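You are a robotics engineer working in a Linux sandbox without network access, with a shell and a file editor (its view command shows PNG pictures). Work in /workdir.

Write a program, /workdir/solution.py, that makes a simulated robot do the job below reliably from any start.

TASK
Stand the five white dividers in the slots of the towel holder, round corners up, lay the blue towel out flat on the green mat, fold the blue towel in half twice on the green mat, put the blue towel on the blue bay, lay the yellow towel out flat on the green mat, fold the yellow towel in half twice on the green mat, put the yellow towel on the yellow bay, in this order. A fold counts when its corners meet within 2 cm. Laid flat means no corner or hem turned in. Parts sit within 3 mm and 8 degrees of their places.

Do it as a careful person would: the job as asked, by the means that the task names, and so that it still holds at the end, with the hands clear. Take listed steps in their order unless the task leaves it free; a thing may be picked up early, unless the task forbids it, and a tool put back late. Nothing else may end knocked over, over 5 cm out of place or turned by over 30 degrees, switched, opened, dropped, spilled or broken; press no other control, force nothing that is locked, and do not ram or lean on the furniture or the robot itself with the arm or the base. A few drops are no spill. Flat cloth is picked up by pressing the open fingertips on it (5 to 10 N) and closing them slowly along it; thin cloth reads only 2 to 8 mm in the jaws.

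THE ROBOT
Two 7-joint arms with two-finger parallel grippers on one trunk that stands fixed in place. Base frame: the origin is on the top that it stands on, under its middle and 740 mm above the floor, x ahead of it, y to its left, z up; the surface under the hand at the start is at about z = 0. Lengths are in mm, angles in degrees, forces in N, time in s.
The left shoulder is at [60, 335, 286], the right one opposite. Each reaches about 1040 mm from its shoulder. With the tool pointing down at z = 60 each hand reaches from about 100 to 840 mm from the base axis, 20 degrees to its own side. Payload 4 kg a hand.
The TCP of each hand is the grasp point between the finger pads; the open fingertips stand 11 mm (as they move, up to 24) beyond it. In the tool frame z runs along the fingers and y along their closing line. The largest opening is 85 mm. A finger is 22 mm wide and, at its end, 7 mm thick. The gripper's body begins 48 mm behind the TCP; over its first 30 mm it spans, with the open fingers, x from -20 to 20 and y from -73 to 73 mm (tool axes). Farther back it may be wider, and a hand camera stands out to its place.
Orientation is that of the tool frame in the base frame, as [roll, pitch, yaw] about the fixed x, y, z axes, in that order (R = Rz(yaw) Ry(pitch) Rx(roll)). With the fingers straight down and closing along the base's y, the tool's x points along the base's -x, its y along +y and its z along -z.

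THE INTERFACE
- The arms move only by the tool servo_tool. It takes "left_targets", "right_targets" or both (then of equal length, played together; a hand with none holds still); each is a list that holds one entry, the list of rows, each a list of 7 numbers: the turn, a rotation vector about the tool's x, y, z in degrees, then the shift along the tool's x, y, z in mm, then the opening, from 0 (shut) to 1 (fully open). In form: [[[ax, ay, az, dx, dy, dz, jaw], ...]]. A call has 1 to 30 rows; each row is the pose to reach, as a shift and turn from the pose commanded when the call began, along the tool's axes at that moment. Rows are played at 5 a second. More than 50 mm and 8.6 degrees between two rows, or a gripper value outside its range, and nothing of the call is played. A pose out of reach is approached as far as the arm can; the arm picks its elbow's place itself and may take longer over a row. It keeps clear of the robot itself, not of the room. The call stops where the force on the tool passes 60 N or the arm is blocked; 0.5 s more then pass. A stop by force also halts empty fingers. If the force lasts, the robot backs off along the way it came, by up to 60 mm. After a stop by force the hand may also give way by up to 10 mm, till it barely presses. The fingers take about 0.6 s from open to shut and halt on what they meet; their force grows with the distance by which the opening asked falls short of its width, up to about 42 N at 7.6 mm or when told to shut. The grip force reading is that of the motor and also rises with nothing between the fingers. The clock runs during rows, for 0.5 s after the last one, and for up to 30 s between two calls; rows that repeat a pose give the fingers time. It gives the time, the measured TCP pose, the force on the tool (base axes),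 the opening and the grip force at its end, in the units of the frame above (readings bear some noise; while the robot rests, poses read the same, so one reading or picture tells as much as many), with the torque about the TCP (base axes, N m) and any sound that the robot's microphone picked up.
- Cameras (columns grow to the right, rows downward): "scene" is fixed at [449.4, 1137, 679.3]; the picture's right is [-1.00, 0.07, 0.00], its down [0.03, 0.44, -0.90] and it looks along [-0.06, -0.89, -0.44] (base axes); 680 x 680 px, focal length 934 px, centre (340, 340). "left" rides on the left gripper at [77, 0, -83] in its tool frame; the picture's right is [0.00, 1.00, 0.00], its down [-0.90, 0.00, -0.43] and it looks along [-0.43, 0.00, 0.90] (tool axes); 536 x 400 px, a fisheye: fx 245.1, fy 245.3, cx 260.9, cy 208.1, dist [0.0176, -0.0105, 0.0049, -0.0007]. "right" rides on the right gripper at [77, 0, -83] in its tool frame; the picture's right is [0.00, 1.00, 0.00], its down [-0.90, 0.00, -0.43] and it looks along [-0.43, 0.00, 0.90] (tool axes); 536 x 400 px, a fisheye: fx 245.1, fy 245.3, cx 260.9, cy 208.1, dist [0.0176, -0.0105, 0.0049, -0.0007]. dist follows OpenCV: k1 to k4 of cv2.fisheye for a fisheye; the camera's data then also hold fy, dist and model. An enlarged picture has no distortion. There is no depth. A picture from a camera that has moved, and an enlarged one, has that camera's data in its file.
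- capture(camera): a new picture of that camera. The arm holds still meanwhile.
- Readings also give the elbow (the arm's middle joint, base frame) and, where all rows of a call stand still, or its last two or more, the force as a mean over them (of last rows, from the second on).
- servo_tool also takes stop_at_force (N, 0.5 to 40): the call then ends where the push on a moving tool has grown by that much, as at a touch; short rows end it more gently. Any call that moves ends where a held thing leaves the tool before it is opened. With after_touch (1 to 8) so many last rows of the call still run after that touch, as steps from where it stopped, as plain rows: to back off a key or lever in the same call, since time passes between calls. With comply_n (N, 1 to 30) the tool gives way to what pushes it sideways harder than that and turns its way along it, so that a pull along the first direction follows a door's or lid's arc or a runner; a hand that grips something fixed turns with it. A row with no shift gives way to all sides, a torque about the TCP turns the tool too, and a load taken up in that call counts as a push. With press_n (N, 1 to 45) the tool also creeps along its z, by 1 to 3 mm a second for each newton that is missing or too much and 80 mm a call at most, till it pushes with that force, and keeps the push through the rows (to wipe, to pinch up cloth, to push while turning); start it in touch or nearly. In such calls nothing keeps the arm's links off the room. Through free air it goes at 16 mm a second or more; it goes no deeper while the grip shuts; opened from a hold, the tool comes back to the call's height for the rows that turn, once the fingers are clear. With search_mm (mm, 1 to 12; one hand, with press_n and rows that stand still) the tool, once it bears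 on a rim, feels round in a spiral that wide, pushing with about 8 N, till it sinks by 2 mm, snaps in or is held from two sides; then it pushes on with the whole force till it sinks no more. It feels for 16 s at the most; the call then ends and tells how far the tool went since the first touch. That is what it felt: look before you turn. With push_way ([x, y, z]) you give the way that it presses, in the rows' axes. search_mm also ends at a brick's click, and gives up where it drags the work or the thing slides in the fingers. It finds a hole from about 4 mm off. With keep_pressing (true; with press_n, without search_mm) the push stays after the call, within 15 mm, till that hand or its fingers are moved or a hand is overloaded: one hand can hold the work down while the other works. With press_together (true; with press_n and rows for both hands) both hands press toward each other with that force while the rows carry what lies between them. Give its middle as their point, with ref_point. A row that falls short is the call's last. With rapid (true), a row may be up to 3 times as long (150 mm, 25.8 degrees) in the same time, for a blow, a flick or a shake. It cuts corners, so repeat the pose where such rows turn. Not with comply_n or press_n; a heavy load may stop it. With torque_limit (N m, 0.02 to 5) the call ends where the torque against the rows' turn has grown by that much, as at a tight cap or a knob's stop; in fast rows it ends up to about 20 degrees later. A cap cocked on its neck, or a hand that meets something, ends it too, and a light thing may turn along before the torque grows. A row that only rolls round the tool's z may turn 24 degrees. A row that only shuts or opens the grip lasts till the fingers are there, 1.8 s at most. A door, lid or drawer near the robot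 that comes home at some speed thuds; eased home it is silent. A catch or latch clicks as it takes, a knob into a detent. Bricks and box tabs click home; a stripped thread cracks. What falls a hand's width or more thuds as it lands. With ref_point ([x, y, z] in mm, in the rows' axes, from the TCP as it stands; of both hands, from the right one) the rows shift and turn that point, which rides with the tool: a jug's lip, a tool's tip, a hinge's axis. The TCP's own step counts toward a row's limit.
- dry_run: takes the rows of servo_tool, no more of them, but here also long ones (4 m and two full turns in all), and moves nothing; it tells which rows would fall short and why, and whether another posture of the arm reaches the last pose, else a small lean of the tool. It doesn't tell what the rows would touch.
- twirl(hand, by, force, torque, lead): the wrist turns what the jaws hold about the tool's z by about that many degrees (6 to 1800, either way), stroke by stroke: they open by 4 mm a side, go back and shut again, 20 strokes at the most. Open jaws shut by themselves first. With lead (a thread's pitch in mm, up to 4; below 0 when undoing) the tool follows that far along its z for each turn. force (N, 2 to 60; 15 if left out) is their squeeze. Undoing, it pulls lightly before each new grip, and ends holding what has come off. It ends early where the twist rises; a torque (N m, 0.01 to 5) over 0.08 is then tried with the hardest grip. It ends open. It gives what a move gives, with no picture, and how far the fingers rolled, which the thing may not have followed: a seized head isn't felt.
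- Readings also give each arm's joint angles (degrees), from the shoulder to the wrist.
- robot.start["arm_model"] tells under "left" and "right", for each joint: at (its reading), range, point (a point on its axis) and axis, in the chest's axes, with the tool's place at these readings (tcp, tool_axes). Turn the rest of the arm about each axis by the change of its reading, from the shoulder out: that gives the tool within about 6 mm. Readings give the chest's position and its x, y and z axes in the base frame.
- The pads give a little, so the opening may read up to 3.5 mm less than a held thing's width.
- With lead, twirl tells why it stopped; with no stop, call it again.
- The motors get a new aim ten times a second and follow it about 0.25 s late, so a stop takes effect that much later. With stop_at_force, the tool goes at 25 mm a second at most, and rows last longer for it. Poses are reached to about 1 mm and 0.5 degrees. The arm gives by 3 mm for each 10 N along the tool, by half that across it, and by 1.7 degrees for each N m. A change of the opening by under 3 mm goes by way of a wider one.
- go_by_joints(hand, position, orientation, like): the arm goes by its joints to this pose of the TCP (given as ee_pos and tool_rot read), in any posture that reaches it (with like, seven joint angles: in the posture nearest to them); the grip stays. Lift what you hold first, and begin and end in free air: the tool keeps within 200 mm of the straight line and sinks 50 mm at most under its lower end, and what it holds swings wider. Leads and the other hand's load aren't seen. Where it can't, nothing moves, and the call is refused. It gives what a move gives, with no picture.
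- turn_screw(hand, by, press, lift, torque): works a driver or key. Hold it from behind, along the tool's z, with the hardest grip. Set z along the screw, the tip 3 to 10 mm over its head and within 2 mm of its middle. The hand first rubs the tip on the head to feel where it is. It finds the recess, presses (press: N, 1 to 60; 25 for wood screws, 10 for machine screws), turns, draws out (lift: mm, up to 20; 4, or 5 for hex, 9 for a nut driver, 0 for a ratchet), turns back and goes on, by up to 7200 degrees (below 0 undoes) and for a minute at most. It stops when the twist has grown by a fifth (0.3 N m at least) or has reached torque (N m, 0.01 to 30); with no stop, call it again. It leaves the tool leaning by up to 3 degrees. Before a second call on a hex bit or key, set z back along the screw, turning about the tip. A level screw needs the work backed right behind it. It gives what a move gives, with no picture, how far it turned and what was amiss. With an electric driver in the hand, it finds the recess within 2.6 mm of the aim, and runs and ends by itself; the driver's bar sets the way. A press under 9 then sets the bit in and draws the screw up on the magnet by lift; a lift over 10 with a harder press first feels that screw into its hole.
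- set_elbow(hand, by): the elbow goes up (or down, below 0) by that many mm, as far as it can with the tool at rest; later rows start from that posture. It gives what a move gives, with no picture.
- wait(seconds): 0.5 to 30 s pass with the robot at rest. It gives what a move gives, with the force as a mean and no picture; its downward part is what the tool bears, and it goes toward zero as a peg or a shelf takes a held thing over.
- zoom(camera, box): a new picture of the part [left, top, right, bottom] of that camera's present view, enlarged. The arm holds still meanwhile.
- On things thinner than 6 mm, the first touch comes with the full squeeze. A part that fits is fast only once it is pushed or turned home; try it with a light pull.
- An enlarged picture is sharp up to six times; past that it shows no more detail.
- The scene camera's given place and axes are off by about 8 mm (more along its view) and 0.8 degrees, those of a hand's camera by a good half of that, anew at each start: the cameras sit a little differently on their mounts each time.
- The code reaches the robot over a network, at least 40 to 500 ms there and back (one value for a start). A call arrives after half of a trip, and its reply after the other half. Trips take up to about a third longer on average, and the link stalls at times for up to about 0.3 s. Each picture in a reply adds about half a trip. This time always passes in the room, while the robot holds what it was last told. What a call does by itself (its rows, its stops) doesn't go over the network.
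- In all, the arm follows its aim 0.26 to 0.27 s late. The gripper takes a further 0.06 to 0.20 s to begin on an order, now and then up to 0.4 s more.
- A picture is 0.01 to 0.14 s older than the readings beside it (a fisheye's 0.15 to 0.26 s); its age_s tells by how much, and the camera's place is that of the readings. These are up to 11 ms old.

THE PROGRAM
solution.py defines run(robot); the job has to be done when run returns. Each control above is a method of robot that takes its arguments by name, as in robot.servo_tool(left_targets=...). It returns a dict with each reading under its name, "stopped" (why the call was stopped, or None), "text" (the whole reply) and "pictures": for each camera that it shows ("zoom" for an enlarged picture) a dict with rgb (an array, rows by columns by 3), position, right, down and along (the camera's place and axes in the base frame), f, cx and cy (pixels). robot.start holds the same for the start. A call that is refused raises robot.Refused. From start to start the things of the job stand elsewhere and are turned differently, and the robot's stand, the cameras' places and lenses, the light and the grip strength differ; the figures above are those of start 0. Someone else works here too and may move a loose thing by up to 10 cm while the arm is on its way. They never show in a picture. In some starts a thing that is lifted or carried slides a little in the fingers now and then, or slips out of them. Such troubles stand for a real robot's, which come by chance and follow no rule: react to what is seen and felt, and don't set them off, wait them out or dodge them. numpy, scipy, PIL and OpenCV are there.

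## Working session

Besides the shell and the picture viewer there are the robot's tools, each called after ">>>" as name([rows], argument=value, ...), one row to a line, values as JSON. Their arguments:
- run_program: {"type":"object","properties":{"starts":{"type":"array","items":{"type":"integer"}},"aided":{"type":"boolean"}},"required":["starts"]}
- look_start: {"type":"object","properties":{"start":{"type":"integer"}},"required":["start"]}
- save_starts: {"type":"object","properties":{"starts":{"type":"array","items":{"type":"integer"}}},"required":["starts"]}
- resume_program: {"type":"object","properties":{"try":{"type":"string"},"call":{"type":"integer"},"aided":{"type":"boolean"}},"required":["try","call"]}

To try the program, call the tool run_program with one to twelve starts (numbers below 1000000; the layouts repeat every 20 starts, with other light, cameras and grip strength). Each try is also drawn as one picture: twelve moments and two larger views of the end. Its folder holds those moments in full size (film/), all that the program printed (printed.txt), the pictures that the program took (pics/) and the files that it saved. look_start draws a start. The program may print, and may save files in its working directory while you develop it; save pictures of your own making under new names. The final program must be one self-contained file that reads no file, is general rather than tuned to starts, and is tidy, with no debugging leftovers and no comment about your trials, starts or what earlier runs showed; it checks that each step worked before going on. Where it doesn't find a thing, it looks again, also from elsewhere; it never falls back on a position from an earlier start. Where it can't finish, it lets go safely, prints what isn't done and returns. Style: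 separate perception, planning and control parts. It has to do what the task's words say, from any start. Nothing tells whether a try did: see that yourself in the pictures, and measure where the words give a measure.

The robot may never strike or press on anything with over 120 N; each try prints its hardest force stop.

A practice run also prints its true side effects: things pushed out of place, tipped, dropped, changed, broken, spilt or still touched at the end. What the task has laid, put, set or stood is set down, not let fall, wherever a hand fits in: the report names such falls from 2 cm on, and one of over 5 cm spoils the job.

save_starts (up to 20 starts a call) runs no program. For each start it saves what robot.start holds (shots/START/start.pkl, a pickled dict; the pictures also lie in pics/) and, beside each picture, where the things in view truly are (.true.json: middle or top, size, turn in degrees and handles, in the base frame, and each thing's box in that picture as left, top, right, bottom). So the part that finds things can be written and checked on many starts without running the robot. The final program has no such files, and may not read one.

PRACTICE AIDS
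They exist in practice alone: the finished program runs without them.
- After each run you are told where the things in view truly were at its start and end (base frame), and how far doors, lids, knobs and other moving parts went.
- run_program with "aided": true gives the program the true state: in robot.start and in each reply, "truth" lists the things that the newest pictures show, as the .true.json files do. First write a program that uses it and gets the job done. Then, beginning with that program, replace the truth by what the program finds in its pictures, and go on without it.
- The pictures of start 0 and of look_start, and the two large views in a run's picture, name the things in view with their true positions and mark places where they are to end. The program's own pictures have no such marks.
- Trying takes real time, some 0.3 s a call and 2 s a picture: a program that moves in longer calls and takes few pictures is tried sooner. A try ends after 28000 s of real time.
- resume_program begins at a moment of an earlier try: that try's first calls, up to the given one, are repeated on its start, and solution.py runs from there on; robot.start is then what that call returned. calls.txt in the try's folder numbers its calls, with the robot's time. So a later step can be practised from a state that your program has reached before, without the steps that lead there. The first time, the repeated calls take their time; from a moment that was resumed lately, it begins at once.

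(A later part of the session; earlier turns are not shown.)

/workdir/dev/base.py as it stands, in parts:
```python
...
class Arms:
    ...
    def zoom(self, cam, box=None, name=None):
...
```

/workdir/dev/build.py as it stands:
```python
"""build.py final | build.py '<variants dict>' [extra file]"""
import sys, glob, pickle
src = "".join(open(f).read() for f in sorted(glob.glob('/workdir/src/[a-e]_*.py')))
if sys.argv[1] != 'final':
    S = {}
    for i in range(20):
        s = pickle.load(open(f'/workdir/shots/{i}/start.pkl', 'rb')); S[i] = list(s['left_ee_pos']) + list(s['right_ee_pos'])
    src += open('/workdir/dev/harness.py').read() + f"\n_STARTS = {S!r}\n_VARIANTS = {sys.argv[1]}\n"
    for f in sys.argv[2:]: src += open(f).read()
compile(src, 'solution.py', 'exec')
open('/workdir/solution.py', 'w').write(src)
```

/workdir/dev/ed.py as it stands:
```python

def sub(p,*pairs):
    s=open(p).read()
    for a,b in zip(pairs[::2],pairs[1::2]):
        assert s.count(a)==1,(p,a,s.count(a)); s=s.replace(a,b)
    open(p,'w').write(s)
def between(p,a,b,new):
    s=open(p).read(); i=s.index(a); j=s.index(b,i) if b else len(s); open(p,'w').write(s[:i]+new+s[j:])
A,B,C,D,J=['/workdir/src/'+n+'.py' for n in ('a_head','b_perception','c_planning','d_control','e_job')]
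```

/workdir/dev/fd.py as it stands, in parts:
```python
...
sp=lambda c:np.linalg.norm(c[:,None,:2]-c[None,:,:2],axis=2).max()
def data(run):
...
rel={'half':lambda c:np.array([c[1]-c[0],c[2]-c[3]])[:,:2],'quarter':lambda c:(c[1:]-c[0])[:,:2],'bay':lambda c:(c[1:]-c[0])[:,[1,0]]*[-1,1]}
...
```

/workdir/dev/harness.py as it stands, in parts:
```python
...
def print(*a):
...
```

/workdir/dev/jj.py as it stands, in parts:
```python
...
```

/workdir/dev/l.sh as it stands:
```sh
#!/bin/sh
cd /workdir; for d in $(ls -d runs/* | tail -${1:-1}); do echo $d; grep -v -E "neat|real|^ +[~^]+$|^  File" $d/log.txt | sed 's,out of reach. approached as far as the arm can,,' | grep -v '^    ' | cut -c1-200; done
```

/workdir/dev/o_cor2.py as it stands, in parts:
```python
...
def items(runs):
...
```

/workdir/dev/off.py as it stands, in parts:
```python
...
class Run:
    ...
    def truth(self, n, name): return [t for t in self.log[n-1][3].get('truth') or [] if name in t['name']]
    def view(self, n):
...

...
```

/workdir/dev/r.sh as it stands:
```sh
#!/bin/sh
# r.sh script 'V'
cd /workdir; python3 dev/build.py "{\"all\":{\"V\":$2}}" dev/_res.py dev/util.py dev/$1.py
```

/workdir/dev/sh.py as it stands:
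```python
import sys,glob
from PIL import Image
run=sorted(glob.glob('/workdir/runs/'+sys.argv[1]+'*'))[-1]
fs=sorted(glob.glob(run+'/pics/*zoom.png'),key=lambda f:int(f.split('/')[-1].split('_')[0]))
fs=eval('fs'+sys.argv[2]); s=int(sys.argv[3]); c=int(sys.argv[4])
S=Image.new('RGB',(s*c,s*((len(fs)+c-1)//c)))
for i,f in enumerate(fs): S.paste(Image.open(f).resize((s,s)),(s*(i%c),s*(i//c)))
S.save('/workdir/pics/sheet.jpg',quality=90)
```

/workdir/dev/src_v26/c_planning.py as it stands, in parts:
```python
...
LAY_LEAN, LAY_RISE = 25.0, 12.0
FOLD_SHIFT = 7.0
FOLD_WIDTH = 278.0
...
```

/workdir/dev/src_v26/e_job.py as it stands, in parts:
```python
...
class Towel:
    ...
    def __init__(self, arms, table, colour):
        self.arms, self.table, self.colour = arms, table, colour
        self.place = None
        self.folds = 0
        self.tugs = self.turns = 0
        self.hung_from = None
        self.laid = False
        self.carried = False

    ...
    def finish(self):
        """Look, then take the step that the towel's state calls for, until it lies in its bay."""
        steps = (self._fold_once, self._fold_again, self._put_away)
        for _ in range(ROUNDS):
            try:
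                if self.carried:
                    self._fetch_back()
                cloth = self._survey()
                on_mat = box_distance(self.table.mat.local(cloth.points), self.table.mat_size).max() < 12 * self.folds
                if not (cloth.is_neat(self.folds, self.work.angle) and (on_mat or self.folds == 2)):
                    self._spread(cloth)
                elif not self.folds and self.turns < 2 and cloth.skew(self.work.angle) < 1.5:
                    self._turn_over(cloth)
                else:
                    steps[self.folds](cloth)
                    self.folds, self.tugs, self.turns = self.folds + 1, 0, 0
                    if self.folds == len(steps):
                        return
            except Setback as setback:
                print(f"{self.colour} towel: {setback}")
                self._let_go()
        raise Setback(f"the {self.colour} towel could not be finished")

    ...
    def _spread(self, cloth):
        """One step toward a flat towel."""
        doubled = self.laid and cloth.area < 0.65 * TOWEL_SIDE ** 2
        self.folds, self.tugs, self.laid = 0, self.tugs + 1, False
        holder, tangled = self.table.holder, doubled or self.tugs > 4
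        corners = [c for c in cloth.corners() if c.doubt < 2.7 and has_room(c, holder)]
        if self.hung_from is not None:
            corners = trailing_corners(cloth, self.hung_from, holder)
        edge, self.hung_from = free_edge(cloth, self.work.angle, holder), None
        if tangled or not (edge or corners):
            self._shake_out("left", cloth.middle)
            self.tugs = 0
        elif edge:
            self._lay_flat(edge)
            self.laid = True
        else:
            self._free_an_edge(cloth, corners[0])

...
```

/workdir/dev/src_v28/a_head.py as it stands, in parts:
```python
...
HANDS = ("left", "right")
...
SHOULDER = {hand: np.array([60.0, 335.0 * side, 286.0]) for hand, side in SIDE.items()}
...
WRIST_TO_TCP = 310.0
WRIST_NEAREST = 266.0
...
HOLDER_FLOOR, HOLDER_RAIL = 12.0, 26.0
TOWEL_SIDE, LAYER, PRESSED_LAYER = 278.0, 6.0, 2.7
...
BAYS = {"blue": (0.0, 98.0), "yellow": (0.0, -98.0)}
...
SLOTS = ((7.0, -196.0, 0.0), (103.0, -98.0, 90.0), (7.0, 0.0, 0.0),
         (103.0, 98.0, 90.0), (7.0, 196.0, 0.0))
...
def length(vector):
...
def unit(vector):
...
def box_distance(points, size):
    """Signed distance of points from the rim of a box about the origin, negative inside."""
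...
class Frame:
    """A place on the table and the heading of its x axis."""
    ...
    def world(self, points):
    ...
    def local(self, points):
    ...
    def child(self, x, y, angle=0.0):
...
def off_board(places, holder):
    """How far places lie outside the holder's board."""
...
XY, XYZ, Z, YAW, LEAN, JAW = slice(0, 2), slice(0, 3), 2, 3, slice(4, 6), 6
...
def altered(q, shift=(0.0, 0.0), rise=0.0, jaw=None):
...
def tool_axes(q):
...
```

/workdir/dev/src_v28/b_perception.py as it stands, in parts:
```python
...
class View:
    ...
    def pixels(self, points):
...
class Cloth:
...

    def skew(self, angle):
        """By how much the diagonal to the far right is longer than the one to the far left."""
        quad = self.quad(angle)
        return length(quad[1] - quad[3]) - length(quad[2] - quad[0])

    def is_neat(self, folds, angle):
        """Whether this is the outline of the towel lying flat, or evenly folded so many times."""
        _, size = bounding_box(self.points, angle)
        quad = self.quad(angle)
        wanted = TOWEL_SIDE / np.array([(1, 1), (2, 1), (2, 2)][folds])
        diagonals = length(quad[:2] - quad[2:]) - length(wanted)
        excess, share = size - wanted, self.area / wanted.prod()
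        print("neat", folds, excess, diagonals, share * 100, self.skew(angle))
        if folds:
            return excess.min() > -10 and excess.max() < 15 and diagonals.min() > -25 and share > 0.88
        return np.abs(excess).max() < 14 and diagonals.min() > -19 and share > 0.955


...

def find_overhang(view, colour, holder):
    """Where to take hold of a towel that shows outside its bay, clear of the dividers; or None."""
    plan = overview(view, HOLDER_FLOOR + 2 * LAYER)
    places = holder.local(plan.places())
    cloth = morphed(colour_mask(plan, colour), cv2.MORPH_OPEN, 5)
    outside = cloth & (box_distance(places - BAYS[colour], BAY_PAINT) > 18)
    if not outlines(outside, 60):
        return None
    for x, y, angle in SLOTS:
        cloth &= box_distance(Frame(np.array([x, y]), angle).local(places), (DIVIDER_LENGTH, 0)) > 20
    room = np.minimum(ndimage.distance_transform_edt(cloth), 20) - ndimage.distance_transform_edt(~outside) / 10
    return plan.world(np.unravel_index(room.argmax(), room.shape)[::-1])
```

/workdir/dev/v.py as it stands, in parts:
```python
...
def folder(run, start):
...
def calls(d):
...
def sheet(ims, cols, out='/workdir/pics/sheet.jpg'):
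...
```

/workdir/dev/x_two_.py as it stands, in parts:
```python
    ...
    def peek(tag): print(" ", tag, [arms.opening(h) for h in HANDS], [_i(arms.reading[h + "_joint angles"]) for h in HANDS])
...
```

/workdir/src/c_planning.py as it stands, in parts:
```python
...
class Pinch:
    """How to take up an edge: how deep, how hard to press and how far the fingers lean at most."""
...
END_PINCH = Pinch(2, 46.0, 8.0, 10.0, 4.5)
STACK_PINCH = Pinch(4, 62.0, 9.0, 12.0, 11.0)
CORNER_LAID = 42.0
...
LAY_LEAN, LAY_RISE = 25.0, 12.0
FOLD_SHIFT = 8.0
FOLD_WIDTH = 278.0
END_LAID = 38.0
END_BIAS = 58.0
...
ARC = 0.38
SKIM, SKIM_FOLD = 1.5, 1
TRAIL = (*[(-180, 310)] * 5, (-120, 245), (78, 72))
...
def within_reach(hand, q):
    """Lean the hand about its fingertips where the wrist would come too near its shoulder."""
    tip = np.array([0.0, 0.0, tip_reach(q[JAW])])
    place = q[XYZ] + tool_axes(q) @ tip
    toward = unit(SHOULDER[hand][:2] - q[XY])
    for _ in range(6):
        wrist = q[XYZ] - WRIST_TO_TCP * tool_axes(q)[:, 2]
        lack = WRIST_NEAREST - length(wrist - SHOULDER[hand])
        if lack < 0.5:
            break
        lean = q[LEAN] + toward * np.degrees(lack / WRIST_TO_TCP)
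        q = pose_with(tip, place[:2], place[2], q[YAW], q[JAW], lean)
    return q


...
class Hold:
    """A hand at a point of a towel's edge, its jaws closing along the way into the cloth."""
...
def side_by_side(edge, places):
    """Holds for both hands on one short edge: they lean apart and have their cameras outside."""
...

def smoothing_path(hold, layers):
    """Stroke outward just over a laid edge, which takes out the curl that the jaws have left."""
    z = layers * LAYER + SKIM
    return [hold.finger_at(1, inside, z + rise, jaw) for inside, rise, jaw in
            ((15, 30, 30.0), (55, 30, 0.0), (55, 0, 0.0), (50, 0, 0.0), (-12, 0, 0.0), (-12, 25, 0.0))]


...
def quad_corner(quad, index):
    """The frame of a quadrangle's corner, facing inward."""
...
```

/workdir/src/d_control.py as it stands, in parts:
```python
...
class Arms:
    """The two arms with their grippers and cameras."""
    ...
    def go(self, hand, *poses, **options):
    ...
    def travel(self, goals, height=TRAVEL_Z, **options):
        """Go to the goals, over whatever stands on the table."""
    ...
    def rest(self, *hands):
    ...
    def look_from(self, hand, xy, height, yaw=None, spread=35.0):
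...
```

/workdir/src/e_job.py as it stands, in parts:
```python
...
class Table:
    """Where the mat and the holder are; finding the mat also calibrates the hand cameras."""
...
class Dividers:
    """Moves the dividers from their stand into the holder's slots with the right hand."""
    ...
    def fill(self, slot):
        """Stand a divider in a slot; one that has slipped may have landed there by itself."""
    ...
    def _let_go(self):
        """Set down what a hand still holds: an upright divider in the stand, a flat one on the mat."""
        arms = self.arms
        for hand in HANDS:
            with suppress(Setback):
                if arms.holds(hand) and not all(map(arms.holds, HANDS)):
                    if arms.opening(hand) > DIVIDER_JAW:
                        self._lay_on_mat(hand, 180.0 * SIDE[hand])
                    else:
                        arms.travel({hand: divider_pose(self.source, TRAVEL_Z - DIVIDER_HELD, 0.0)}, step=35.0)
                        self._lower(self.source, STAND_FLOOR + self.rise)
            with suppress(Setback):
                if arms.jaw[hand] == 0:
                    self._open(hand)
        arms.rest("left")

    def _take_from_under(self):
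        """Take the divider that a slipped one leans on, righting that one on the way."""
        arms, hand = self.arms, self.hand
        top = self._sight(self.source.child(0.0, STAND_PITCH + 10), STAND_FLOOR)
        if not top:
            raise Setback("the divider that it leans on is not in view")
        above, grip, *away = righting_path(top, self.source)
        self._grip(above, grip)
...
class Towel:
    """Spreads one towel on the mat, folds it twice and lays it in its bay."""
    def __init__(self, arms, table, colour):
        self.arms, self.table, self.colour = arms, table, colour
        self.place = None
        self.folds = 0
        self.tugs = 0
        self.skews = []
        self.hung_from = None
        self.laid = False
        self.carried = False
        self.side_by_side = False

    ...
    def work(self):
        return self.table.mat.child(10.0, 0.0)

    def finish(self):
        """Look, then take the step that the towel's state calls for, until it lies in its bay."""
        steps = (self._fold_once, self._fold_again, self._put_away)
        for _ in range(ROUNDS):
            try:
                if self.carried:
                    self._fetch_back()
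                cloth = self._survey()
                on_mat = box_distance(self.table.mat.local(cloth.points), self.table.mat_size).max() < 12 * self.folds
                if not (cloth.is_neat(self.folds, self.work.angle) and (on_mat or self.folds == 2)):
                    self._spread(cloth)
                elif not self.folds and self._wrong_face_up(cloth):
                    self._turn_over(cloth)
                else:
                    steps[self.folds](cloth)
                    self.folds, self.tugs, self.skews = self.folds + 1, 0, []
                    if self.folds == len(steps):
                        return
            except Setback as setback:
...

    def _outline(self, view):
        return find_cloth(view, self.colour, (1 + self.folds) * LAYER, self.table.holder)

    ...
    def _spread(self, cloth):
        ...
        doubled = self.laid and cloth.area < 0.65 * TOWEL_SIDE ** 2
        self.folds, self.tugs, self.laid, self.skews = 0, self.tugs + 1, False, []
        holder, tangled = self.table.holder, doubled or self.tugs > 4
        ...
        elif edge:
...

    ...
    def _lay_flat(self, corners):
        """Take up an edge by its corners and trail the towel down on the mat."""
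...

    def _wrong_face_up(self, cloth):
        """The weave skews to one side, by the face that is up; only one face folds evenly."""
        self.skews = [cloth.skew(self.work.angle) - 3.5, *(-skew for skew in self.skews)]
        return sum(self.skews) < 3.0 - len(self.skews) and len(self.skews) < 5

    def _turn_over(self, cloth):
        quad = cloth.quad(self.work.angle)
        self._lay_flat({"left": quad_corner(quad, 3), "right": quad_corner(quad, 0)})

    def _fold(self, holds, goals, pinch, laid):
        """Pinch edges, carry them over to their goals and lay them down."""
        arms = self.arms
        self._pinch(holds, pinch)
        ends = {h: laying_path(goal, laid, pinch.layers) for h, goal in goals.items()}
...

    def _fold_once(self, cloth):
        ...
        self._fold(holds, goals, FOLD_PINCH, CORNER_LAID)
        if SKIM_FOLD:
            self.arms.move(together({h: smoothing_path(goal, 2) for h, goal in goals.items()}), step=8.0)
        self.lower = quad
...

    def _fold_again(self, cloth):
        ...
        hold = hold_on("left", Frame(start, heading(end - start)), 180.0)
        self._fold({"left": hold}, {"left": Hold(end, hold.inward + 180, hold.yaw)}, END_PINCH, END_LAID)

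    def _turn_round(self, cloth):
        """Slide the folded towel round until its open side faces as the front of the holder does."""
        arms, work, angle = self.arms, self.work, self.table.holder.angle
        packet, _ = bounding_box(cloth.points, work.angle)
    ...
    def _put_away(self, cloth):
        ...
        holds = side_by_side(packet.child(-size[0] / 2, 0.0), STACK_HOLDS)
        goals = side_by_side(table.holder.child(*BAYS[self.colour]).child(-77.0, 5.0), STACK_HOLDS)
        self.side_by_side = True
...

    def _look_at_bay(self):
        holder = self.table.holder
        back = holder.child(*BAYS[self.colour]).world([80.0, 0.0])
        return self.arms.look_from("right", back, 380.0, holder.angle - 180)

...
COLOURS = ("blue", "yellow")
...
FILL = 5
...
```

View /workdir/pics/sheet.jpg

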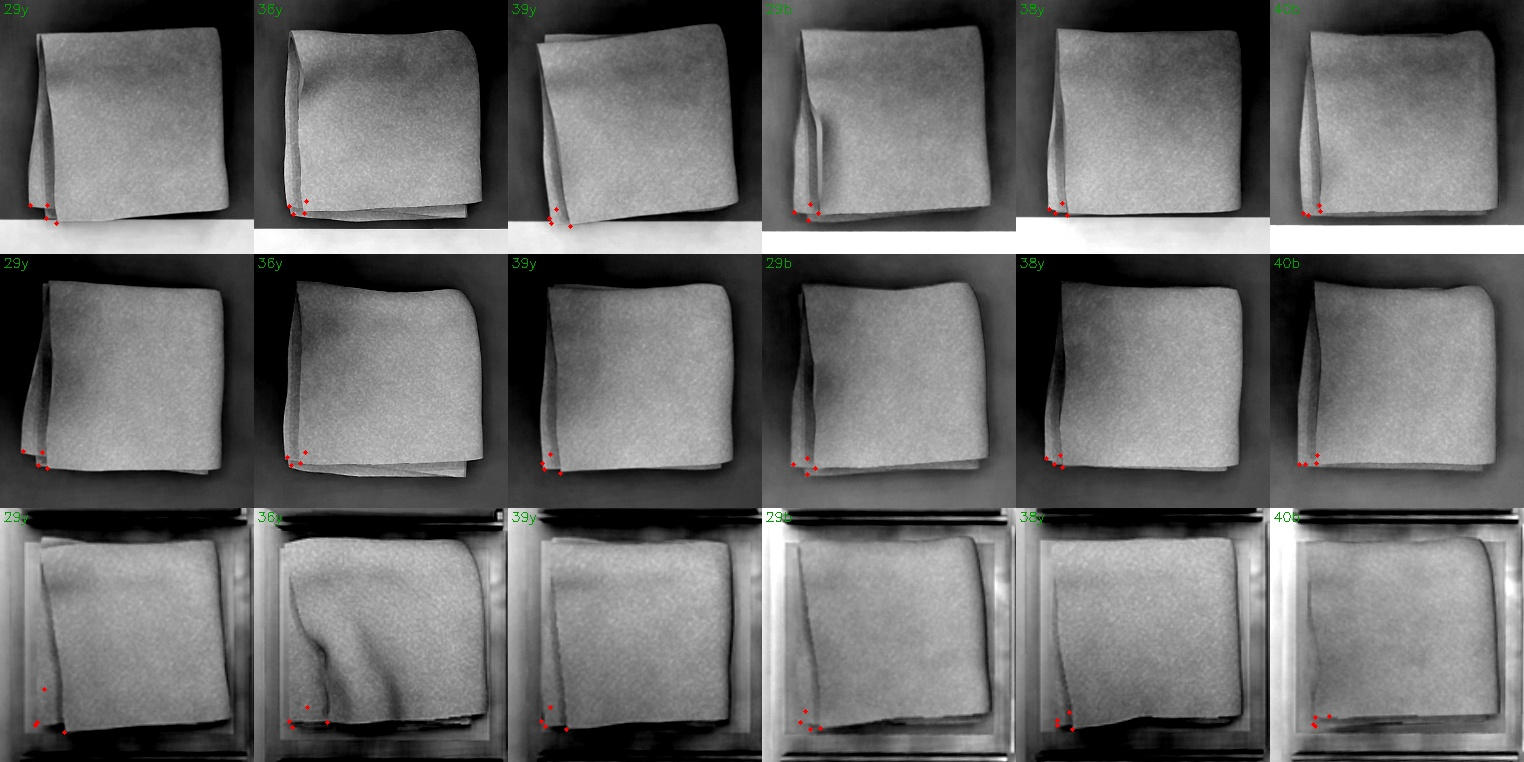

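```bash
cd /workdir && grep -h "real" runs/093_*/log.txt | tr '\n' ' '; python3 - <<'E'
import sys; sys.path.insert(0,'/workdir/dev')
import fd
from off import *
D=[T for T in fd.data('093') if 'bay' in T]
I=lambda a:' '.join(','.join(str(int(round(x))) for x in r) for r in np.atleast_2d(a))
for T in D:
    print(T['id'],T['par'],I(fd.rel['quarter'](T['quarter'])),'z',I(T['quarter'][:,2]),'| d',I(fd.rel['bay'](T['bay'])-fd.rel['quarter'](T['quarter'])),'z',I(T['bay'][:,2]-12),'w',I(T['w_put_away']),int(fd.sp(T['bay'])))
E
python3 dev/jj.py 093 33 226 252 | cut -c1-190
```

```text
# 609 real 2746.1 # 392 real 1446.8 # 442 real 1803.1 # 392 real 1413.8 # 660 real 3024.1 # 544 real 2371.1 # 591 real 2790.2 # 493 real 2033.4 # 444 real 1778.6 # 393 real 1661.9 # 418 real 1666.5 # 383 real 1371.8 29b 1 12,-1 4,-10 3,10 z 3,6,13,23 | d 1,6 3,10 6,9 z 3,6,12,24 w 16,13 21
29y 1 9,0 -2,-11 8,12 z 3,7,13,28 | d 15,-3 27,9 21,9 z 12,17,23,29 w 15,12 35
30b 0 0,-4 -13,-10 -3,4 z 5,16,16,25 | d 0,-6 1,4 -4,-2 z 3,10,16,22 w 16,16 13
30y 0 4,-4 2,-4 4,7 z 4,13,18,27 | d -4,-8 -4,-2 -1,-2 z 3,10,18,27 w 16,15 17
31b 0 -1,-7 -7,-9 -7,0 z 3,7,13,24 | d 0,-4 0,2 -2,-4 z 3,3,12,25 w 15,14 11
31y 1 10,-8 5,-5 1,2 z 4,12,17,22 | d -3,-5 -1,-7 -2,-7 z 3,6,12,25 w 14,13 14
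32b 0 3,-8 -1,-9 1,5 z 3,9,14,23 | d -4,-4 -1,4 -6,-1 z 3,6,14,24 w 18,15 16
32y 0 11,-7 8,-6 1,4 z 3,3,11,21 | d -2,-5 -1,0 2,-4 z 3,3,13,22 w 17,18 15
33b 1 22,3 15,-19 9,2 z 3,8,15,24 | d -27,-31 -34,-4 -7,-22 z 3,3,11,26 w 14,16 29
34b 0 -2,-7 -11,-3 -6,1 z 3,18,18,21 | d 0,-8 -1,-9 -4,-11 z 3,10,17,23 w 14,12 16
34y 0 9,-2 9,-5 2,9 z 3,14,22,22 | d -24,-5 -24,0 -1,2 z 3,8,18,28 w 14,12 24
35b 0 1,-4 -12,-8 -4,3 z 3,19,19,24 | d 1,-5 1,1 0,4 z 4,13,18,25 w 15,13 17
35y 1 2,-7 2,-10 2,6 z 5,13,20,22 | d 6,2 5,-5 7,-3 z 3,9,14,25 w 13,14 18
36b 0 7,-5 2,-10 6,8 z 3,9,12,20 | d -1,-9 5,-2 -1,-14 z 3,3,10,23 w 12,14 15
36y 0 10,-10 2,-11 4,3 z 4,4,12,26 | d 5,-2 7,1 4,19 z 3,3,13,23 w 14,12 34
37b 0 1,-4 -12,-11 -2,1 z 3,17,18,23 | d -1,-7 1,2 -3,-1 z 3,11,16,25 w 14,14 14
37y 1 12,-6 9,-2 8,8 z 3,10,15,28 | d 0,-2 4,-1 4,-2 z 3,8,13,28 w 14,13 14
38b 0 6,-7 4,-9 2,4 z 3,7,12,22 | d 3,-4 5,2 2,-6 z 3,5,13,25 w 13,12 14
38y 1 6,-4 2,-8 2,10 z 3,8,12,31 | d -1,-4 6,2 6,2 z 3,7,12,30 w 12,12 20
39b 0 8,-5 6,-6 3,6 z 3,9,15,24 | d -9,-1 -4,6 -1,-1 z 3,11,17,23 w 13,14 11
39y 1 6,-4 8,-1 7,15 z 3,10,15,27 | d 4,-1 5,1 5,7 z 3,8,13,28 w 14,14 27
40b 0 7,-8 4,-10 1,4 z 3,7,13,21 | d -1,-4 2,3 -4,-7 z 3,4,13,23 w 15,14 13
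40y 0 5,-10 -2,-6 -6,-2 z 3,9,14,21 | d -4,-6 0,-3 1,-6 z 3,7,13,21 w 14,15 16
228 old_once/_fold/_pinch/travel l 256,192,65 F-1,0,0 o52 j 24,23,-13,141,15,19,86 r 248,-57,67 F0,0,0 o52 j 50,27,-8,129,10,23,68 
229 nish/_fold_once/_fold/_pinch l 258,192,25 F0,-1,7 o53 j 28,32,-7,141,19,11,83 r 256,-56,23 F1,1,1 o52 j 52,34,-4,130,13,13,66 
230 nish/_fold_once/_fold/_pinch l 271,177,28 F-2,3,9 o0 j 29,31,-7,141,19,9,82 r 270,-39,26 F-2,-1,8 o5 j 51,34,-4,128,14,14,66 
231 nish/_fold_once/_fold/_pinch l 242,208,60 F-1,0,0 o85 j 22,25,-15,141,16,22,86 r 240,-70,59 F1,1,1 o85 j 48,28,-9,130,12,23,67 
232 finish/_survey/rest/travel r 463,-387,269 F-1,1,-1 o85 j 6,16,19,96,-6,70,60 
233 ish/_survey/look_from/travel l 318,64,326 F0,0,0 o85 j 35,3,-21,101,13,68,-60 
236 over/_lay_flat/_pinch/travel l 261,189,63 F1,-1,-1 o52 j 29,23,-7,141,8,17,-88 r 253,-54,62 F1,0,1 o52 j 83,31,37,129,-39,28,-62 
237 /_turn_over/_lay_flat/_pinch l 263,189,27 F0,0,0 o52 j 30,31,-5,141,9,10,-87 r 253,-52,25 F0,0,0 o52 j 76,36,27,130,-47,21,-55 
238 /_turn_over/_lay_flat/_pinch l 278,171,27 F-1,2,7 o4 j 33,31,-3,141,9,6,-88 r 271,-36,26 F-2,-2,8 o4 j 74,36,26,129,-49,19,-53 
239 rn_over/_lay_flat/_hang_taut l 316,160,335 F0,0,0 o2 j 26,0,-8,102,0,78,-138 r 318,-39,339 F0,0,-1 o4 j 100,19,72,90,-18,84,-132 
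240 rn_over/_lay_flat/_hang_taut l 314,181,339 F0,-2,-1 o2 j 24,-2,-6,102,-1,80,-134 r 314,-59,338 F-1,2,0 o4 j 103,16,73,93,-15,83,-133 stopped in row 13 (left hand): the force on the tool 
241 finish/_turn_over/_lay_flat l 455,180,73 F0,-2,0 o2 j 17,34,-4,109,4,37,-130 r 453,-61,72 F0,2,0 o4 j 64,47,49,100,-43,54,-102 
242 finish/_turn_over/_lay_flat l 474,160,46 F0,0,0 o0 j 25,39,4,106,-5,36,-154 r 476,-40,47 F0,0,0 o0 j 65,54,53,94,-50,58,-130 
243 finish/_turn_over/_lay_flat l 522,208,57 F-1,0,1 o0 j 17,40,3,99,-3,41,-147 r 523,-88,57 F0,-1,0 o0 j 57,55,54,91,-49,60,-125 
244 finish/_survey/rest/travel r 461,-384,271 F0,0,0 o85 j 12,16,26,96,-7,70,60 
245 ish/_survey/look_from/travel l 315,60,324 F1,-1,0 o85 j 29,4,-29,101,14,68,-62 
248 old_once/_fold/_pinch/travel l 252,151,61 F0,0,0 o52 j 27,25,-20,141,34,16,53 r 269,-95,65 F-1,0,0 o53 j 45,26,-4,132,4,19,87 
249 nish/_fold_once/_fold/_pinch l 253,153,36 F0,1,1 o52 j 33,30,-13,141,38,11,49 r 273,-85,61 F1,2,1 o58 j 47,28,-3,128,5,24,85 stopped in row 5 (right hand): the force on the tool passed i
250 finish/_survey/rest/travel r 457,-390,267 F-1,0,0 o83 j 12,15,28,98,-8,69,63 
251 ish/_survey/look_from/travel l 326,38,326 F0,1,1 o83 j 34,8,-25,97,15,70,-63 
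```

```bash
cd /workdir && cat > dev/o_tex.py <<'E'
import sys; sys.path.insert(0,'/workdir/dev')
import fd
from off import *
D=[T for T in fd.data('093') if 'bay' in T]
ims=[];P=0
for T in D:
    R=Run('093',T['id'][:-1]); n=T['n']['flat']; v=R.view(n); col={'b':'blue','y':'yellow'}[T['id'][-1]]
    c=np.array(R.truth(n,col+' towel')[0]['own_corners'],float)
    u=np.linspace(.08,.92,384); U,V=np.meshgrid(u,u); U=U[...,None];V=V[...,None]
    X=c[0]*(1-U)*(1-V)+c[1]*U*(1-V)+c[2]*U*V+c[3]*(1-U)*V; X[...,2]=5
    g=np.log(cv2.remap(v.rgb,v.pixels(X).astype(np.float32),None,cv2.INTER_CUBIC).mean(2)); g-=cv2.GaussianBlur(g,(0,0),12)
    ims.append(g); w=np.outer(np.hanning(384),np.hanning(384)); P=P+np.abs(np.fft.fftshift(np.fft.fft2(g*w)))**2
print(v.rgb.shape, v.focal, v.eye)
f=lambda g:cv2.cvtColor(np.clip(128+g*2000,0,255).astype(np.uint8),8)
L=np.log(cv2.GaussianBlur(P,(0,0),1)); L=(L-np.percentile(L,20))/(L.max()-np.percentile(L,20))
sheet([f(ims[0]),f(ims[3]),f(np.mean(ims,0)*3),cv2.applyColorMap(np.clip(L*255,0,255).astype(np.uint8),2)],4)
E
python3 dev/o_tex.py
```

```text
(536, 536, 3) 369.6 [374.7  59.6 430.3]
```

View /workdir/pics/sheet.jpg

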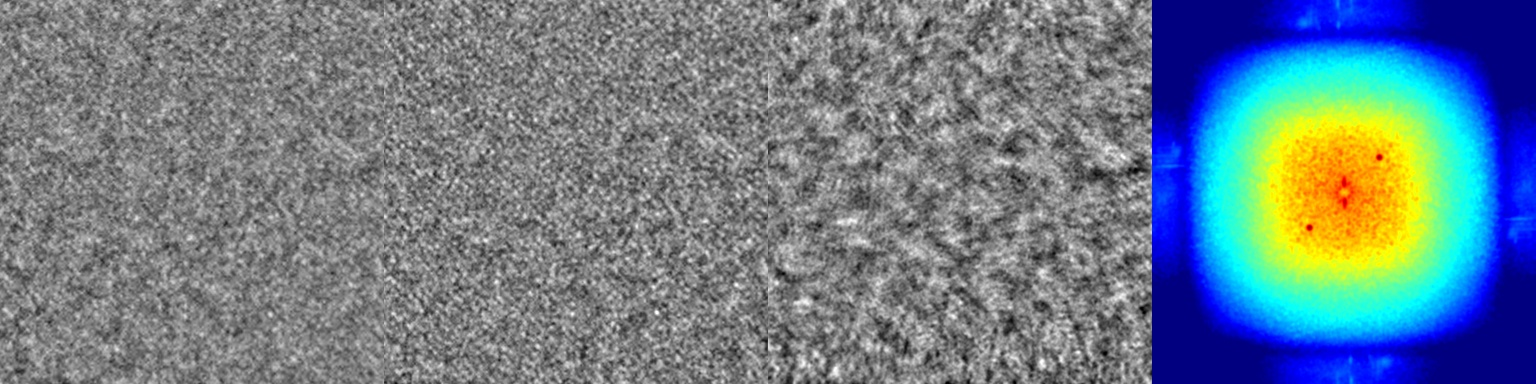

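```bash
cd /workdir && cat > dev/o_tex2.py <<'E'
import sys; sys.path.insert(0,'/workdir/dev')
import fd
from off import *
def twill(view, place):
    plan = view.plan(place, (64, 64), LAYER, 0.5)
    grain = np.log(plan.rgb.mean(axis=2) + 2.0)
    window = np.hanning(len(grain))
    power = np.abs(np.fft.fft2((grain - grain.mean()) * np.outer(window, window))) ** 2
    along, across = np.meshgrid(*[np.fft.fftfreq(len(grain), 0.5)] * 2)
    fine = (np.minimum(abs(along), abs(across)) > 0.11) & (np.hypot(along, across) < 0.3)
    return np.log(power[fine & (along * across > 0)].max() / power[fine & (along * across < 0)].max())
for run in ('093','068','065'):
    out={0:[],1:[]}
    for T in fd.data(run):
        R=Run(run,T['id'][:-1]); v=R.view(T['n']['flat'])
        out[T['par']].append(round(twill(v,Frame(T['flat'].mean(0)[:2])),1))
    print(run,{k:sorted(v) for k,v in out.items()})
E
python3 dev/o_tex2.py
```

```text
093 {0: [1.8, 1.9, 2.0, 2.0, 2.1, 2.1, 2.2, 2.3, 2.5, 2.6, 2.6, 2.7, 2.7, 2.7, 2.7, 2.7, 2.8, 2.8, 2.9, 2.9, 3.0], 1: [-3.1, -3.0, -3.0, -2.9, -2.9, -2.7, -2.7, -2.7, -2.6, -2.6, -2.5, -2.4, -2.0]}
068 {0: [1.5, 2.2, 2.3, 2.4, 2.4, 2.4, 2.5, 2.5, 2.5, 2.6, 2.6, 2.6, 2.7, 2.7, 2.8, 2.8, 2.8, 2.9, 2.9, 2.9, 3.0], 1: [-2.7, -2.6, -2.2]}
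065 {0: [0.6, 1.3, 1.3, 2.0, 2.1, 2.1, 2.2, 2.2, 2.3, 2.3, 2.3, 2.4, 2.4, 2.4, 2.4, 2.5, 2.5, 2.5, 2.5, 2.5, 2.5, 2.5, 2.6, 2.6, 2.6, 2.6, 2.6, 2.6, 2.6, 2.6, 2.6, 2.6, 2.6, 2.7, 2.8, 2.8, 2.8, 2.8, 2.8, 2.9, 2.9, 3.0, 3.0, 3.1], 1: [-3.0, -2.9, -2.7, -2.5, -2.5, -2.5, -2.3, -2.2, -2.2, -2.0, -1.6]}
```

```bash
cd /workdir && grep WRIST_NEAREST dev/src_v27/a_head.py; grep -B1 "missed a layer" runs/093_*/log.txt | grep "pinch \[" ; python3 - <<'E'
import sys; sys.path.insert(0,'/workdir/dev')
import fd
from off import *
D=fd.data('093')+fd.data('068')
F=np.array([T['flat'][:,:2] for T in D]); print(np.round(F.mean(0)).tolist(),np.round(F.std(0)).tolist(),F.max(0).tolist(),F.min(0).tolist())
import glob
J=[]
for d in glob.glob('/workdir/runs/068_*')+glob.glob('/workdir/runs/093_*'):
    for name,w,kw,r in calls(d)[0]:
        if 'press_n' in kw and 'left_targets' in kw and ('fold_once' in w or 'turn_over' in w):
            J.append((d[14:17],'F' if 'fold' in w else 'T',int(length(np.array(r['left_ee_pos'][:2])-[60,335])),round(r['left_opening']),round(r['left_joint angles'][3])))
for run in('068','093'):
    for k in 'FT': print(run,k,sorted(j[2:] for j in J if j[:2]==(run,k))[:16])
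for s in (29,32,37):
    last=None;o=[]
    for n,(name,w,kw,r) in enumerate(calls(folder('093',s))[0],1):
        for t in r.get('truth') or []:
            if 'holder' in t['name'] and t['centre']!=last: last=t['centre']; o.append((n,w.split('/')[-3][:8],last[:2]))
    print(s,o)
E
```

```text
WRIST_NEAREST = 266.0
runs/093_start31/log.txt-# 331 pinch [0.0 4.5]
runs/093_start33/log.txt-# 230 pinch [0.0 4.6]
runs/093_start33/log.txt-# 269 pinch [5.5 0.1]
runs/093_start33/log.txt-# 310 pinch [9.5 15.5]
runs/093_start34/log.txt-# 510 pinch [10.7 11.8]
runs/093_start35/log.txt-# 238 pinch [0.0 4.5]
runs/093_start35/log.txt-# 258 pinch [0.1 4.1]
runs/093_start39/log.txt-# 244 pinch [0.3 5.2]
[[517.0, -75.0], [245.0, -75.0], [243.0, 199.0], [516.0, 194.0]] [[6.0, 5.0], [7.0, 13.0], [7.0, 14.0], [6.0, 5.0]] [[528.0, -63.0], [257.0, -57.0], [260.0, 218.0], [529.0, 205.0]] [[504.0, -87.0], [231.0, -114.0], [229.0, 158.0], [504.0, 184.0]]
068 F [(259, 4, 144), (262, 2, 144), (262, 4, 144), (262, 4, 144), (264, 4, 144), (265, 3, 144), (265, 4, 144), (265, 4, 144), (266, 4, 144), (269, 4, 144), (269, 6, 144), (269, 6, 144), (273, 3, 144), (273, 4, 143), (274, 4, 143), (276, 4, 144)]
068 T [(260, 3, 144), (261, 4, 144), (261, 5, 144), (263, 4, 144), (265, 5, 144), (266, 4, 144), (267, 4, 144), (267, 4, 144), (268, 3, 144), (268, 4, 144), (268, 4, 144), (268, 4, 144), (268, 4, 145), (268, 5, 144), (269, 4, 145), (270, 3, 144)]
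093 F [(256, 0, 141), (257, 3, 140), (258, 3, 141), (261, 0, 141), (262, 3, 141), (262, 3, 141), (263, 0, 141), (263, 3, 141), (263, 4, 141), (265, 2, 141), (265, 3, 141), (265, 4, 141), (266, 4, 141), (266, 4, 141), (266, 4, 141), (266, 4, 141)]
093 T [(258, 0, 141), (260, 0, 141), (261, 6, 141), (262, 3, 141), (263, 5, 141), (264, 3, 141), (264, 4, 141), (265, 3, 141), (265, 3, 141), (265, 4, 141), (265, 4, 141), (266, 4, 141), (266, 4, 141), (267, 4, 141), (267, 4, 141), (267, 4, 141)]
29 [(1, '__init__', [315.0, -335.0]), (121, '_insert', [315.0, -336.0]), (518, '_turn_ov', [315.0, -337.0])]
32 [(1, '__init__', [315.0, -335.0]), (73, '_insert', [314.0, -336.0])]
37 [(1, '__init__', [315.0, -335.0]), (70, '_insert', [315.0, -336.0]), (71, '_insert', [316.0, -337.0])]
```

```bash
cd /workdir && python3 - <<'E'
import sys; sys.path.insert(0,'dev')
from ed import *
sub(A,"WRIST_NEAREST = 266.0\n",'WRIST_NEAREST, WRIST_FARTHEST = {"left": 253.0, "right": 266.0}, 686.0\n')
sub(C,'where the wrist would come too near its shoulder.','where the wrist would be too near its shoulder or too far.',
'''        wrist = q[XYZ] - WRIST_TO_TCP * tool_axes(q)[:, 2]
        lack = WRIST_NEAREST - length(wrist - SHOULDER[hand])
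        if lack < 0.5:
''','''        reach = length(q[XYZ] - WRIST_TO_TCP * tool_axes(q)[:, 2] - SHOULDER[hand])
        lack = np.clip(reach, WRIST_NEAREST[hand], WRIST_FARTHEST) - reach
        if abs(lack) < 0.5:
''',"Pinch(4, 62.0, 9.0, 12.0, 11.0)","Pinch(4, 62.0, 9.0, 12.0, 8.0)","FOLD_SHIFT = 8.0","FOLD_SHIFT = 7.0","END_LAID = 38.0","END_LAID = 37.0",
'''    z = layers * LAYER + SKIM
''','''    z = layers * LAYER + (SKIM if layers < 4 else SKIM4)
''',"SKIM, SKIM_FOLD = 1.5, 1","SKIM, SKIM4 = 1.5, 3.0\nFACE = 1")
between(B,"    def skew(self","    def is_neat","")
sub(B,", self.skew(angle))",")",
'''def find_overhang(''','''def twill_side(view, place):
    """Above 0 if the fine ribs of a flat towel's weave run toward the far right, below 0 if to the left."""
    grain = np.log(view.plan(place, (64, 64), LAYER, 0.5).rgb.mean(axis=2) + 2.0)
    window = np.hanning(len(grain))
    power = np.abs(np.fft.fft2((grain - grain.mean()) * np.outer(window, window))) ** 2
    along, across = np.meshgrid(*[np.fft.fftfreq(len(grain), 0.5)] * 2)
    fine = (np.minimum(abs(along), abs(across)) > 0.11) & (np.hypot(along, across) < 0.3)
    return np.log(power[fine & (along * across > 0)].max() / power[fine & (along * across < 0)].max())


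def find_overhang(''')
sub(J,"        self.skews = []\n","        self.turns = 0\n","self.table.mat.child(10.0, 0.0)","self.table.mat.child(11.0, 2.0)",
'''                on_mat = box_distance(self.table.mat.local(cloth.points), self.table.mat_size).max() < 12 * self.folds
                if not (cloth.is_neat(self.folds, self.work.angle) and (on_mat or self.folds == 2)):
''','''                if not (cloth.is_neat(self.folds, self.work.angle) and self._lies_well(cloth)):
''',"self.folds, self.tugs, self.skews = self.folds + 1, 0, []","self.folds, self.tugs, self.turns = self.folds + 1, 0, 0",
"self.folds, self.tugs, self.laid, self.skews = 0, self.tugs + 1, False, []","self.folds, self.tugs, self.laid = 0, self.tugs + 1, False",
'''    def _outline(self''','''    def _lies_well(self, cloth):
        """Whether the towel is on the mat and leaves the hands room beside the holder."""
        table, slack = self.table, 12.0 * self.folds
        on_mat = box_distance(table.mat.local(cloth.points), table.mat_size).max() < slack
        return on_mat and off_board(cloth.points, table.holder).min() > 36.0 - 2 * slack

    def _outline(self''',
'''        if SKIM_FOLD:
    ''','',
"-77.0, 5.0","-74.0, 4.0",
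'''        self._fold({"left": hold}, {"left": Hold(end, hold.inward + 180, hold.yaw)}, END_PINCH, END_LAID)
''','''        self._fold({"left": hold}, {"left": Hold(end, hold.inward + 180, hold.yaw)}, END_PINCH, END_LAID)
        self.peek("left")
        corner = Hold(quad[1] + 16.0 * unit(quad[0] - quad[1]), hold.inward + 180, hold.yaw)
        self.arms.go("left", *smoothing_path(corner, 4), step=8.0)
''',
'''        arms.rest("left")
        if find_overhang(self._look_at_bay()''','''        arms.rest("left")
        self.peek("right")
        corner = side_by_side(table.holder.child(*BAYS[self.colour]).child(-74.0, 0.0), {"left": 0.0, "right": -48.0})["right"]
        corner.pitch = 0.0
        path = smoothing_path(corner, 4, HOLDER_FLOOR)
        arms.travel({"right": altered(path[1], rise=60)})
        arms.go("right", *path[1:], step=8.0)
        self.peek("right")
        if find_overhang(self._look_at_bay()''',
'''        back = holder.child(*BAYS[self.colour]).world([80.0, 0.0])
        return self.arms.look_from("right", back, 380.0, holder.angle - 180)''',
'''        return self.arms.look_from("right", holder.world(BAYS[self.colour]), 380.0, holder.angle - 280)''')
sub(C,"def smoothing_path(hold, layers):","def smoothing_path(hold, layers, floor=0.0):","    z = layers * LAYER + (SKIM","    z = floor + layers * LAYER + (SKIM")
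between(J,"    def _wrong_face_up","    def _fold(self",'''    def _wrong_face_up(self, cloth):
        """The weave is stiffer along one diagonal, so the towel folds evenly with one face up only."""
        view = self.arms.look_from("left", cloth.middle, 300.0, self.work.angle + 180, 18.0)
        side = twill_side(view, Frame(cloth.middle, self.work.angle))
        print("twill", side)
        return FACE * side < 0 and self.turns < 4

    def _turn_over(self, cloth):
        quad = cloth.quad(self.work.angle)
        self.turns += 1
        self._lay_flat({"left": quad_corner(quad, 3), "right": quad_corner(quad, 0)})

''')
open('dev/x_more.py','w').write('''
def _peek(self, hand):
    arms = self.arms
    if hand == "left":
        arms.robot.zoom(camera="left", box=[100, 60, 420, 380])
    else:
        bay = self.table.holder.child(*BAYS[self.colour])
        arms.look_from("right", bay.world([-75.0, -45.0]), 270.0, bay.angle - 280, 30.0)
Towel.peek = _peek
def _custom_run(robot):
    global FACE
    arms = Arms(robot); table = Table(arms); dividers = Dividers(arms, table)
    try:
        for slot in SLOTS[:FILL]: dividers.fill(slot)
        for colour in COLOURS: Towel(arms, table, colour).finish()
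        k = 0
        while arms.reading["clock"] < LIMIT:
            FACE = -1 if k == 0 else 1
            globals()["ROUNDS"] = 9
            t = Towel(arms, table, COLOURS[(k + len(_LOG)) % 2]); t.carried = True; t.place = t.work.origin; t.finish(); k += 1
    except Setback as e:
        print("Stopping", e)
    arms.rest(*HANDS)
''')
E
python3 - <<'E'
import sys; sys.path.insert(0,'/workdir/dev')
from off import *
import glob
# reach seen at 'fell short' and the largest reach that was met
R=[]
for d in glob.glob('/workdir/runs/093_*'):
    for n,(name,w,kw,r) in enumerate(calls(d)[0],1):
        for h in HANDS:
            if h+'_ee_pos' in r:
                ax=Rotation.from_euler('xyz',r[h+'_tool_rot'],degrees=True).as_matrix()
                R.append((round(length(r[h+'_ee_pos']-310*ax[:,2]-SHOULDER[h])),r[h+'_joint angles'][3],h[0],d[-2:],n,w[-22:]))
R.sort(reverse=True); print(R[:3]); seen=set()
for r in R[:600]:
    if r[-1] not in seen: seen.add(r[-1]); print(r)
E
grep -h -o "left hand out of reach[^]]*" runs/093_*/log.txt | sed 's/.*can: //' | cut -c1-110 | sort | uniq -c | sort -rn | head
```

```text
[(740, 2.7, 'l', '33', 602, 'finish/_put_away/_part'), (740, 1.9, 'l', '33', 443, 'finish/_put_away/_part'), (739, 4.1, 'l', '32', 387, 'finish/_put_away/_part')]
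(740, 2.7, 'l', '33', 602, 'finish/_put_away/_part')
(734, 15.8, 'r', '33', 43, '__init__/look')
(734, 15.7, 'r', '30', 42, '__init__')
(733, 16.3, 'r', '29', 45, '_/rest/travel/_untwist')
(724, 24.6, 'l', '33', 439, 'finish/_put_away')
(723, 22.2, 'l', '34', 390, 'an_edge/look_from/look')
(723, 22.1, 'l', '34', 389, '_edge/look_from/travel')
(709, 33.5, 'l', '33', 289, 'nish/_fold_again/_fold')
(707, 35.2, 'l', '33', 445, 'finish/_let_go/_part')
(701, 37.8, 'l', '33', 606, 'k/rest/travel/_untwist')
(668, 49.6, 'r', '33', 460, 'ke_out/_hang_and_trail')
(667, 50.1, 'r', '33', 461, 'ack/_shake_out/_let_go')
(640, 60.5, 'r', '34', 309, 'lay_flat/_pinch/travel')
(640, 60.2, 'r', '34', 310, 'pread/_lay_flat/_pinch')
(629, 64.2, 'l', '29', 301, 'n_edge/_hang_and_trail')
(620, 66.7, 'l', '33', 628, 'urvey/look_from/travel')
(619, 66.8, 'l', '33', 629, '_survey/look_from/look')
(618, 66.3, 'l', '34', 392, '_an_edge/_pinch/travel')
(614, 67.3, 'r', '32', 61, 'fill/_take_next/_take')
(613, 69.0, 'r', '30', 318, '/_free_an_edge/_let_go')
(612, 69.1, 'r', '35', 346, '/_spread/_free_an_edge')
(611, 68.3, 'l', '34', 393, 'd/_free_an_edge/_pinch')
(609, 69.8, 'r', '36', 408, 'finish/_let_go')
(608, 69.0, 'r', '32', 54, 'ght/_look_along/travel')
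(607, 70.0, 'r', '39', 378, 'inish/_fold_once/_fold')
(607, 69.2, 'r', '32', 55, 'sight/_look_along/look')
(602, 72.2, 'l', '33', 339, 'y/rest/travel/_untwist')
(599, 72.2, 'l', '33', 631, 'read/_shake_out/travel')
(594, 73.0, 'r', '32', 57, '_take_next/_take/_grip')
(585, 75.7, 'l', '33', 472, 'ead/_shake_out/_let_go')
(585, 75.4, 'r', '32', 59, 'ext/_take/_grip/settle')
(584, 76.0, 'l', '29', 291, 'sh/_survey/rest/travel')
(584, 75.4, 'l', '35', 388, '_pinch/travel/_untwist')
      1 row 2 (row 2: joint 4 at its end (1 is at the shoulder); short by 9.0 mm and 1.0 degrees)
      1 row 2 (row 2: joint 4 at its end (1 is at the shoulder); short by 8.0 mm and 1.0 degrees)
      1 row 11 (row 11: joint 4 at its end (1 is at the shoulder); short by 7.0 mm and 1.0 degrees)
      1 row 10 (row 10: joint 4 at its end (1 is at the shoulder); short by 11.0 mm and 1.0 degrees)
```

```bash
cd /workdir && sed -i 's/266.0}, 686.0/266.0}, 735.0/' src/a_head.py && cat dev/x_f2.py && cat >> dev/x_f2b.py <<'E'
E
cat dev/_res.py | cut -c1-200 | head -20
```

```text
def _custom_run(robot):
    _set(V)
    arms, table = _resume(robot)
    towel = Towel(arms, table, "blue"); towel.folds = 1; towel.place = np.array([455.0, 60.0])
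    def rel(turned):
        c = _corners("blue")[0]; d = (c - c[0])[[3, 2, 1]]; d[:, :2] = Frame(np.zeros(2), turned).local(d[:, :2]); return _i(d), _spread(c)[0], _i(_corners("blue")[1])
    cloth = towel._survey(); print(*rel(0)); c = _corners("blue")[0][:, :2]
    towel.lower = np.array([c[0] - [277, 0], c[0], c[1], c[1] - [277, 0]]) + [[-1, -1], [1, -1], [1, 1], [-1, 1]]
    towel._fold_again(cloth); towel.folds = 2
    print([_i(arms.reading[h + "_joint angles"]) for h in HANDS])
    cloth = towel._survey(); print(*rel(0))
    try: towel._put_away(cloth)
    finally: print(*rel(-90))
_MOUNTS={'left': ([76.76584304848467, 1.143667761418049, -80.2163538027518], [[0.004314569805678153, -0.9007259099092844, -0.43442036060189876], [0.9999540026036988, 0.007642087590526289, -0.006216202

def _resume(robot):
    robot.start = {**robot.wait(seconds=0.5), "pictures": {h: robot.capture(camera=h)["pictures"][h] for h in HANDS}}
    arms = Arms(robot); arms.mount = {h: Mount(*map(np.array, v)) for h, v in _MOUNTS.items()}
    table = Table.__new__(Table); table.arms = arms
    table.mat, table.mat_size, table.holder = Frame(np.array([365.0, 60.0])), np.array([340.0, 360.0]), Frame(np.array([305.5, -335.5]))
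    return arms, table
```

```bash
cd /workdir && rm dev/x_f2b.py; (sed -n '1,/^Towel.peek/p' dev/x_more.py | sed 's/^Towel.peek = _peek/    print("peek", _i(_corners("blue")[0]), _i(arms.reading["right_joint angles"]))\nTowel.peek = _peek/'; cat dev/x_f2.py) > dev/x_f3.py && sh dev/r.sh x_f3 '{}'
```

```text
(no output)
```

>>> resume_program(try="050_start13", call=98, aided=true)

```text
start 13: the program ran to its end; ended at 397 s after 51 calls; force stops 0; side effects: none; picture: runs/094_start13/film.png
truly, at the start (base frame, mm): white divider middle [625.0, -400.0, 44.0], turned 14.0 degrees; white divider middle [615.0, -359.0, 44.0], turned 14.0 degrees; white divider middle [604.0, -319.0, 44.0], turned 14.0 degrees; white divider middle [594.0, -278.0, 44.0], turned 14.0 degrees; white divider middle [583.0, -237.0, 44.0], turned 14.0 degrees; blue towel middle [281.0, 348.0, 23.0], its own corners [[221.0, 386.0, 3.0], [297.0, 330.0, 4.0], [364.0, 234.0, 12.0], [226.0, 411.0, 38.0]], 27% lying open; green mat top [365.0, 60.0, 0.0], turned -90.0 degrees; blue bay top [305.0, -237.0, 12.0], turned -90.0 degrees; yellow towel middle [481.0, 348.0, 23.0], its own corners [[421.0, 386.0, 3.0], [497.0, 330.0, 4.0], [566.0, 236.0, 12.0], [426.0, 409.0, 37.0]], 27% lying open; yellow bay top [305.0, -433.0, 12.0], turned -90.0 degrees; divider stand middle [604.0, -319.0, 9.0], turned 14.0 degrees; wooden towel holder middle [315.0, -335.0, 13.0], turned -90.0 degrees
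truly, at the end (base frame, mm): white divider middle [625.0, -400.0, 44.0], turned 14.0 degrees; white divider middle [615.0, -359.0, 44.0], turned 14.0 degrees; white divider middle [604.0, -319.0, 44.0], turned 14.0 degrees; white divider middle [594.0, -278.0, 44.0], turned 14.0 degrees; white divider middle [583.0, -237.0, 44.0], turned 14.0 degrees; blue towel middle [307.0, -235.0, 25.0], its own corners [[246.0, -292.0, 15.0], [244.0, -300.0, 32.0], [241.0, -303.0, 24.0], [233.0, -288.0, 19.0]], 28% lying open; green mat top [365.0, 60.0, 0.0], turned -90.0 degrees; blue bay top [305.0, -238.0, 12.0], turned -90.0 degrees; yellow towel middle [481.0, 348.0, 23.0], its own corners [[421.0, 386.0, 3.0], [497.0, 330.0, 4.0], [566.0, 236.0, 12.0], [426.0, 409.0, 37.0]], 27% lying open; yellow bay top [305.0, -433.0, 12.0], turned -90.0 degrees; wooden towel holder middle [315.0, -335.0, 13.0], turned -90.0 degrees; divider stand middle [604.0, -319.0, 9.0], turned 14.0 degrees
```

```bash
cd /workdir && sh dev/l.sh; python3 dev/sh.py 094 '[-3:]' 400 3
```

```text
runs/094_start13
# 0 variant 16 {'V': {}}
# 7 [[-2,-6,10],[6,260,9],[1,272,6]] 278 [457,60,6]
# 11 pinch [8.0]
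# 14 peek [[519,-73,3],[528,-69,19],[532,-70,12],[518,-79,14]] [-10,15,-3,96,1,69,52]
# 15 [[45,53,5,66,-4,61,-41] [-10,15,-3,96,1,69,52]]
# 18 [[-1,-6,11],[13,3,9],[10,5,15]] 16 [459,-12,13]
# 33 pinch [17.3 16.4]
# 43 peek [[246,-292,15],[244,-300,32],[241,-303,24],[233,-288,19]] [73,5,34,132,7,54,-143]
# 48 peek [[246,-292,15],[244,-300,32],[241,-303,24],[233,-288,19]] [85,7,48,132,5,54,-141]
# 51 [[-4,-13,4],[11,-5,9],[8,-2,17]] 17 [307,-235,25]
```

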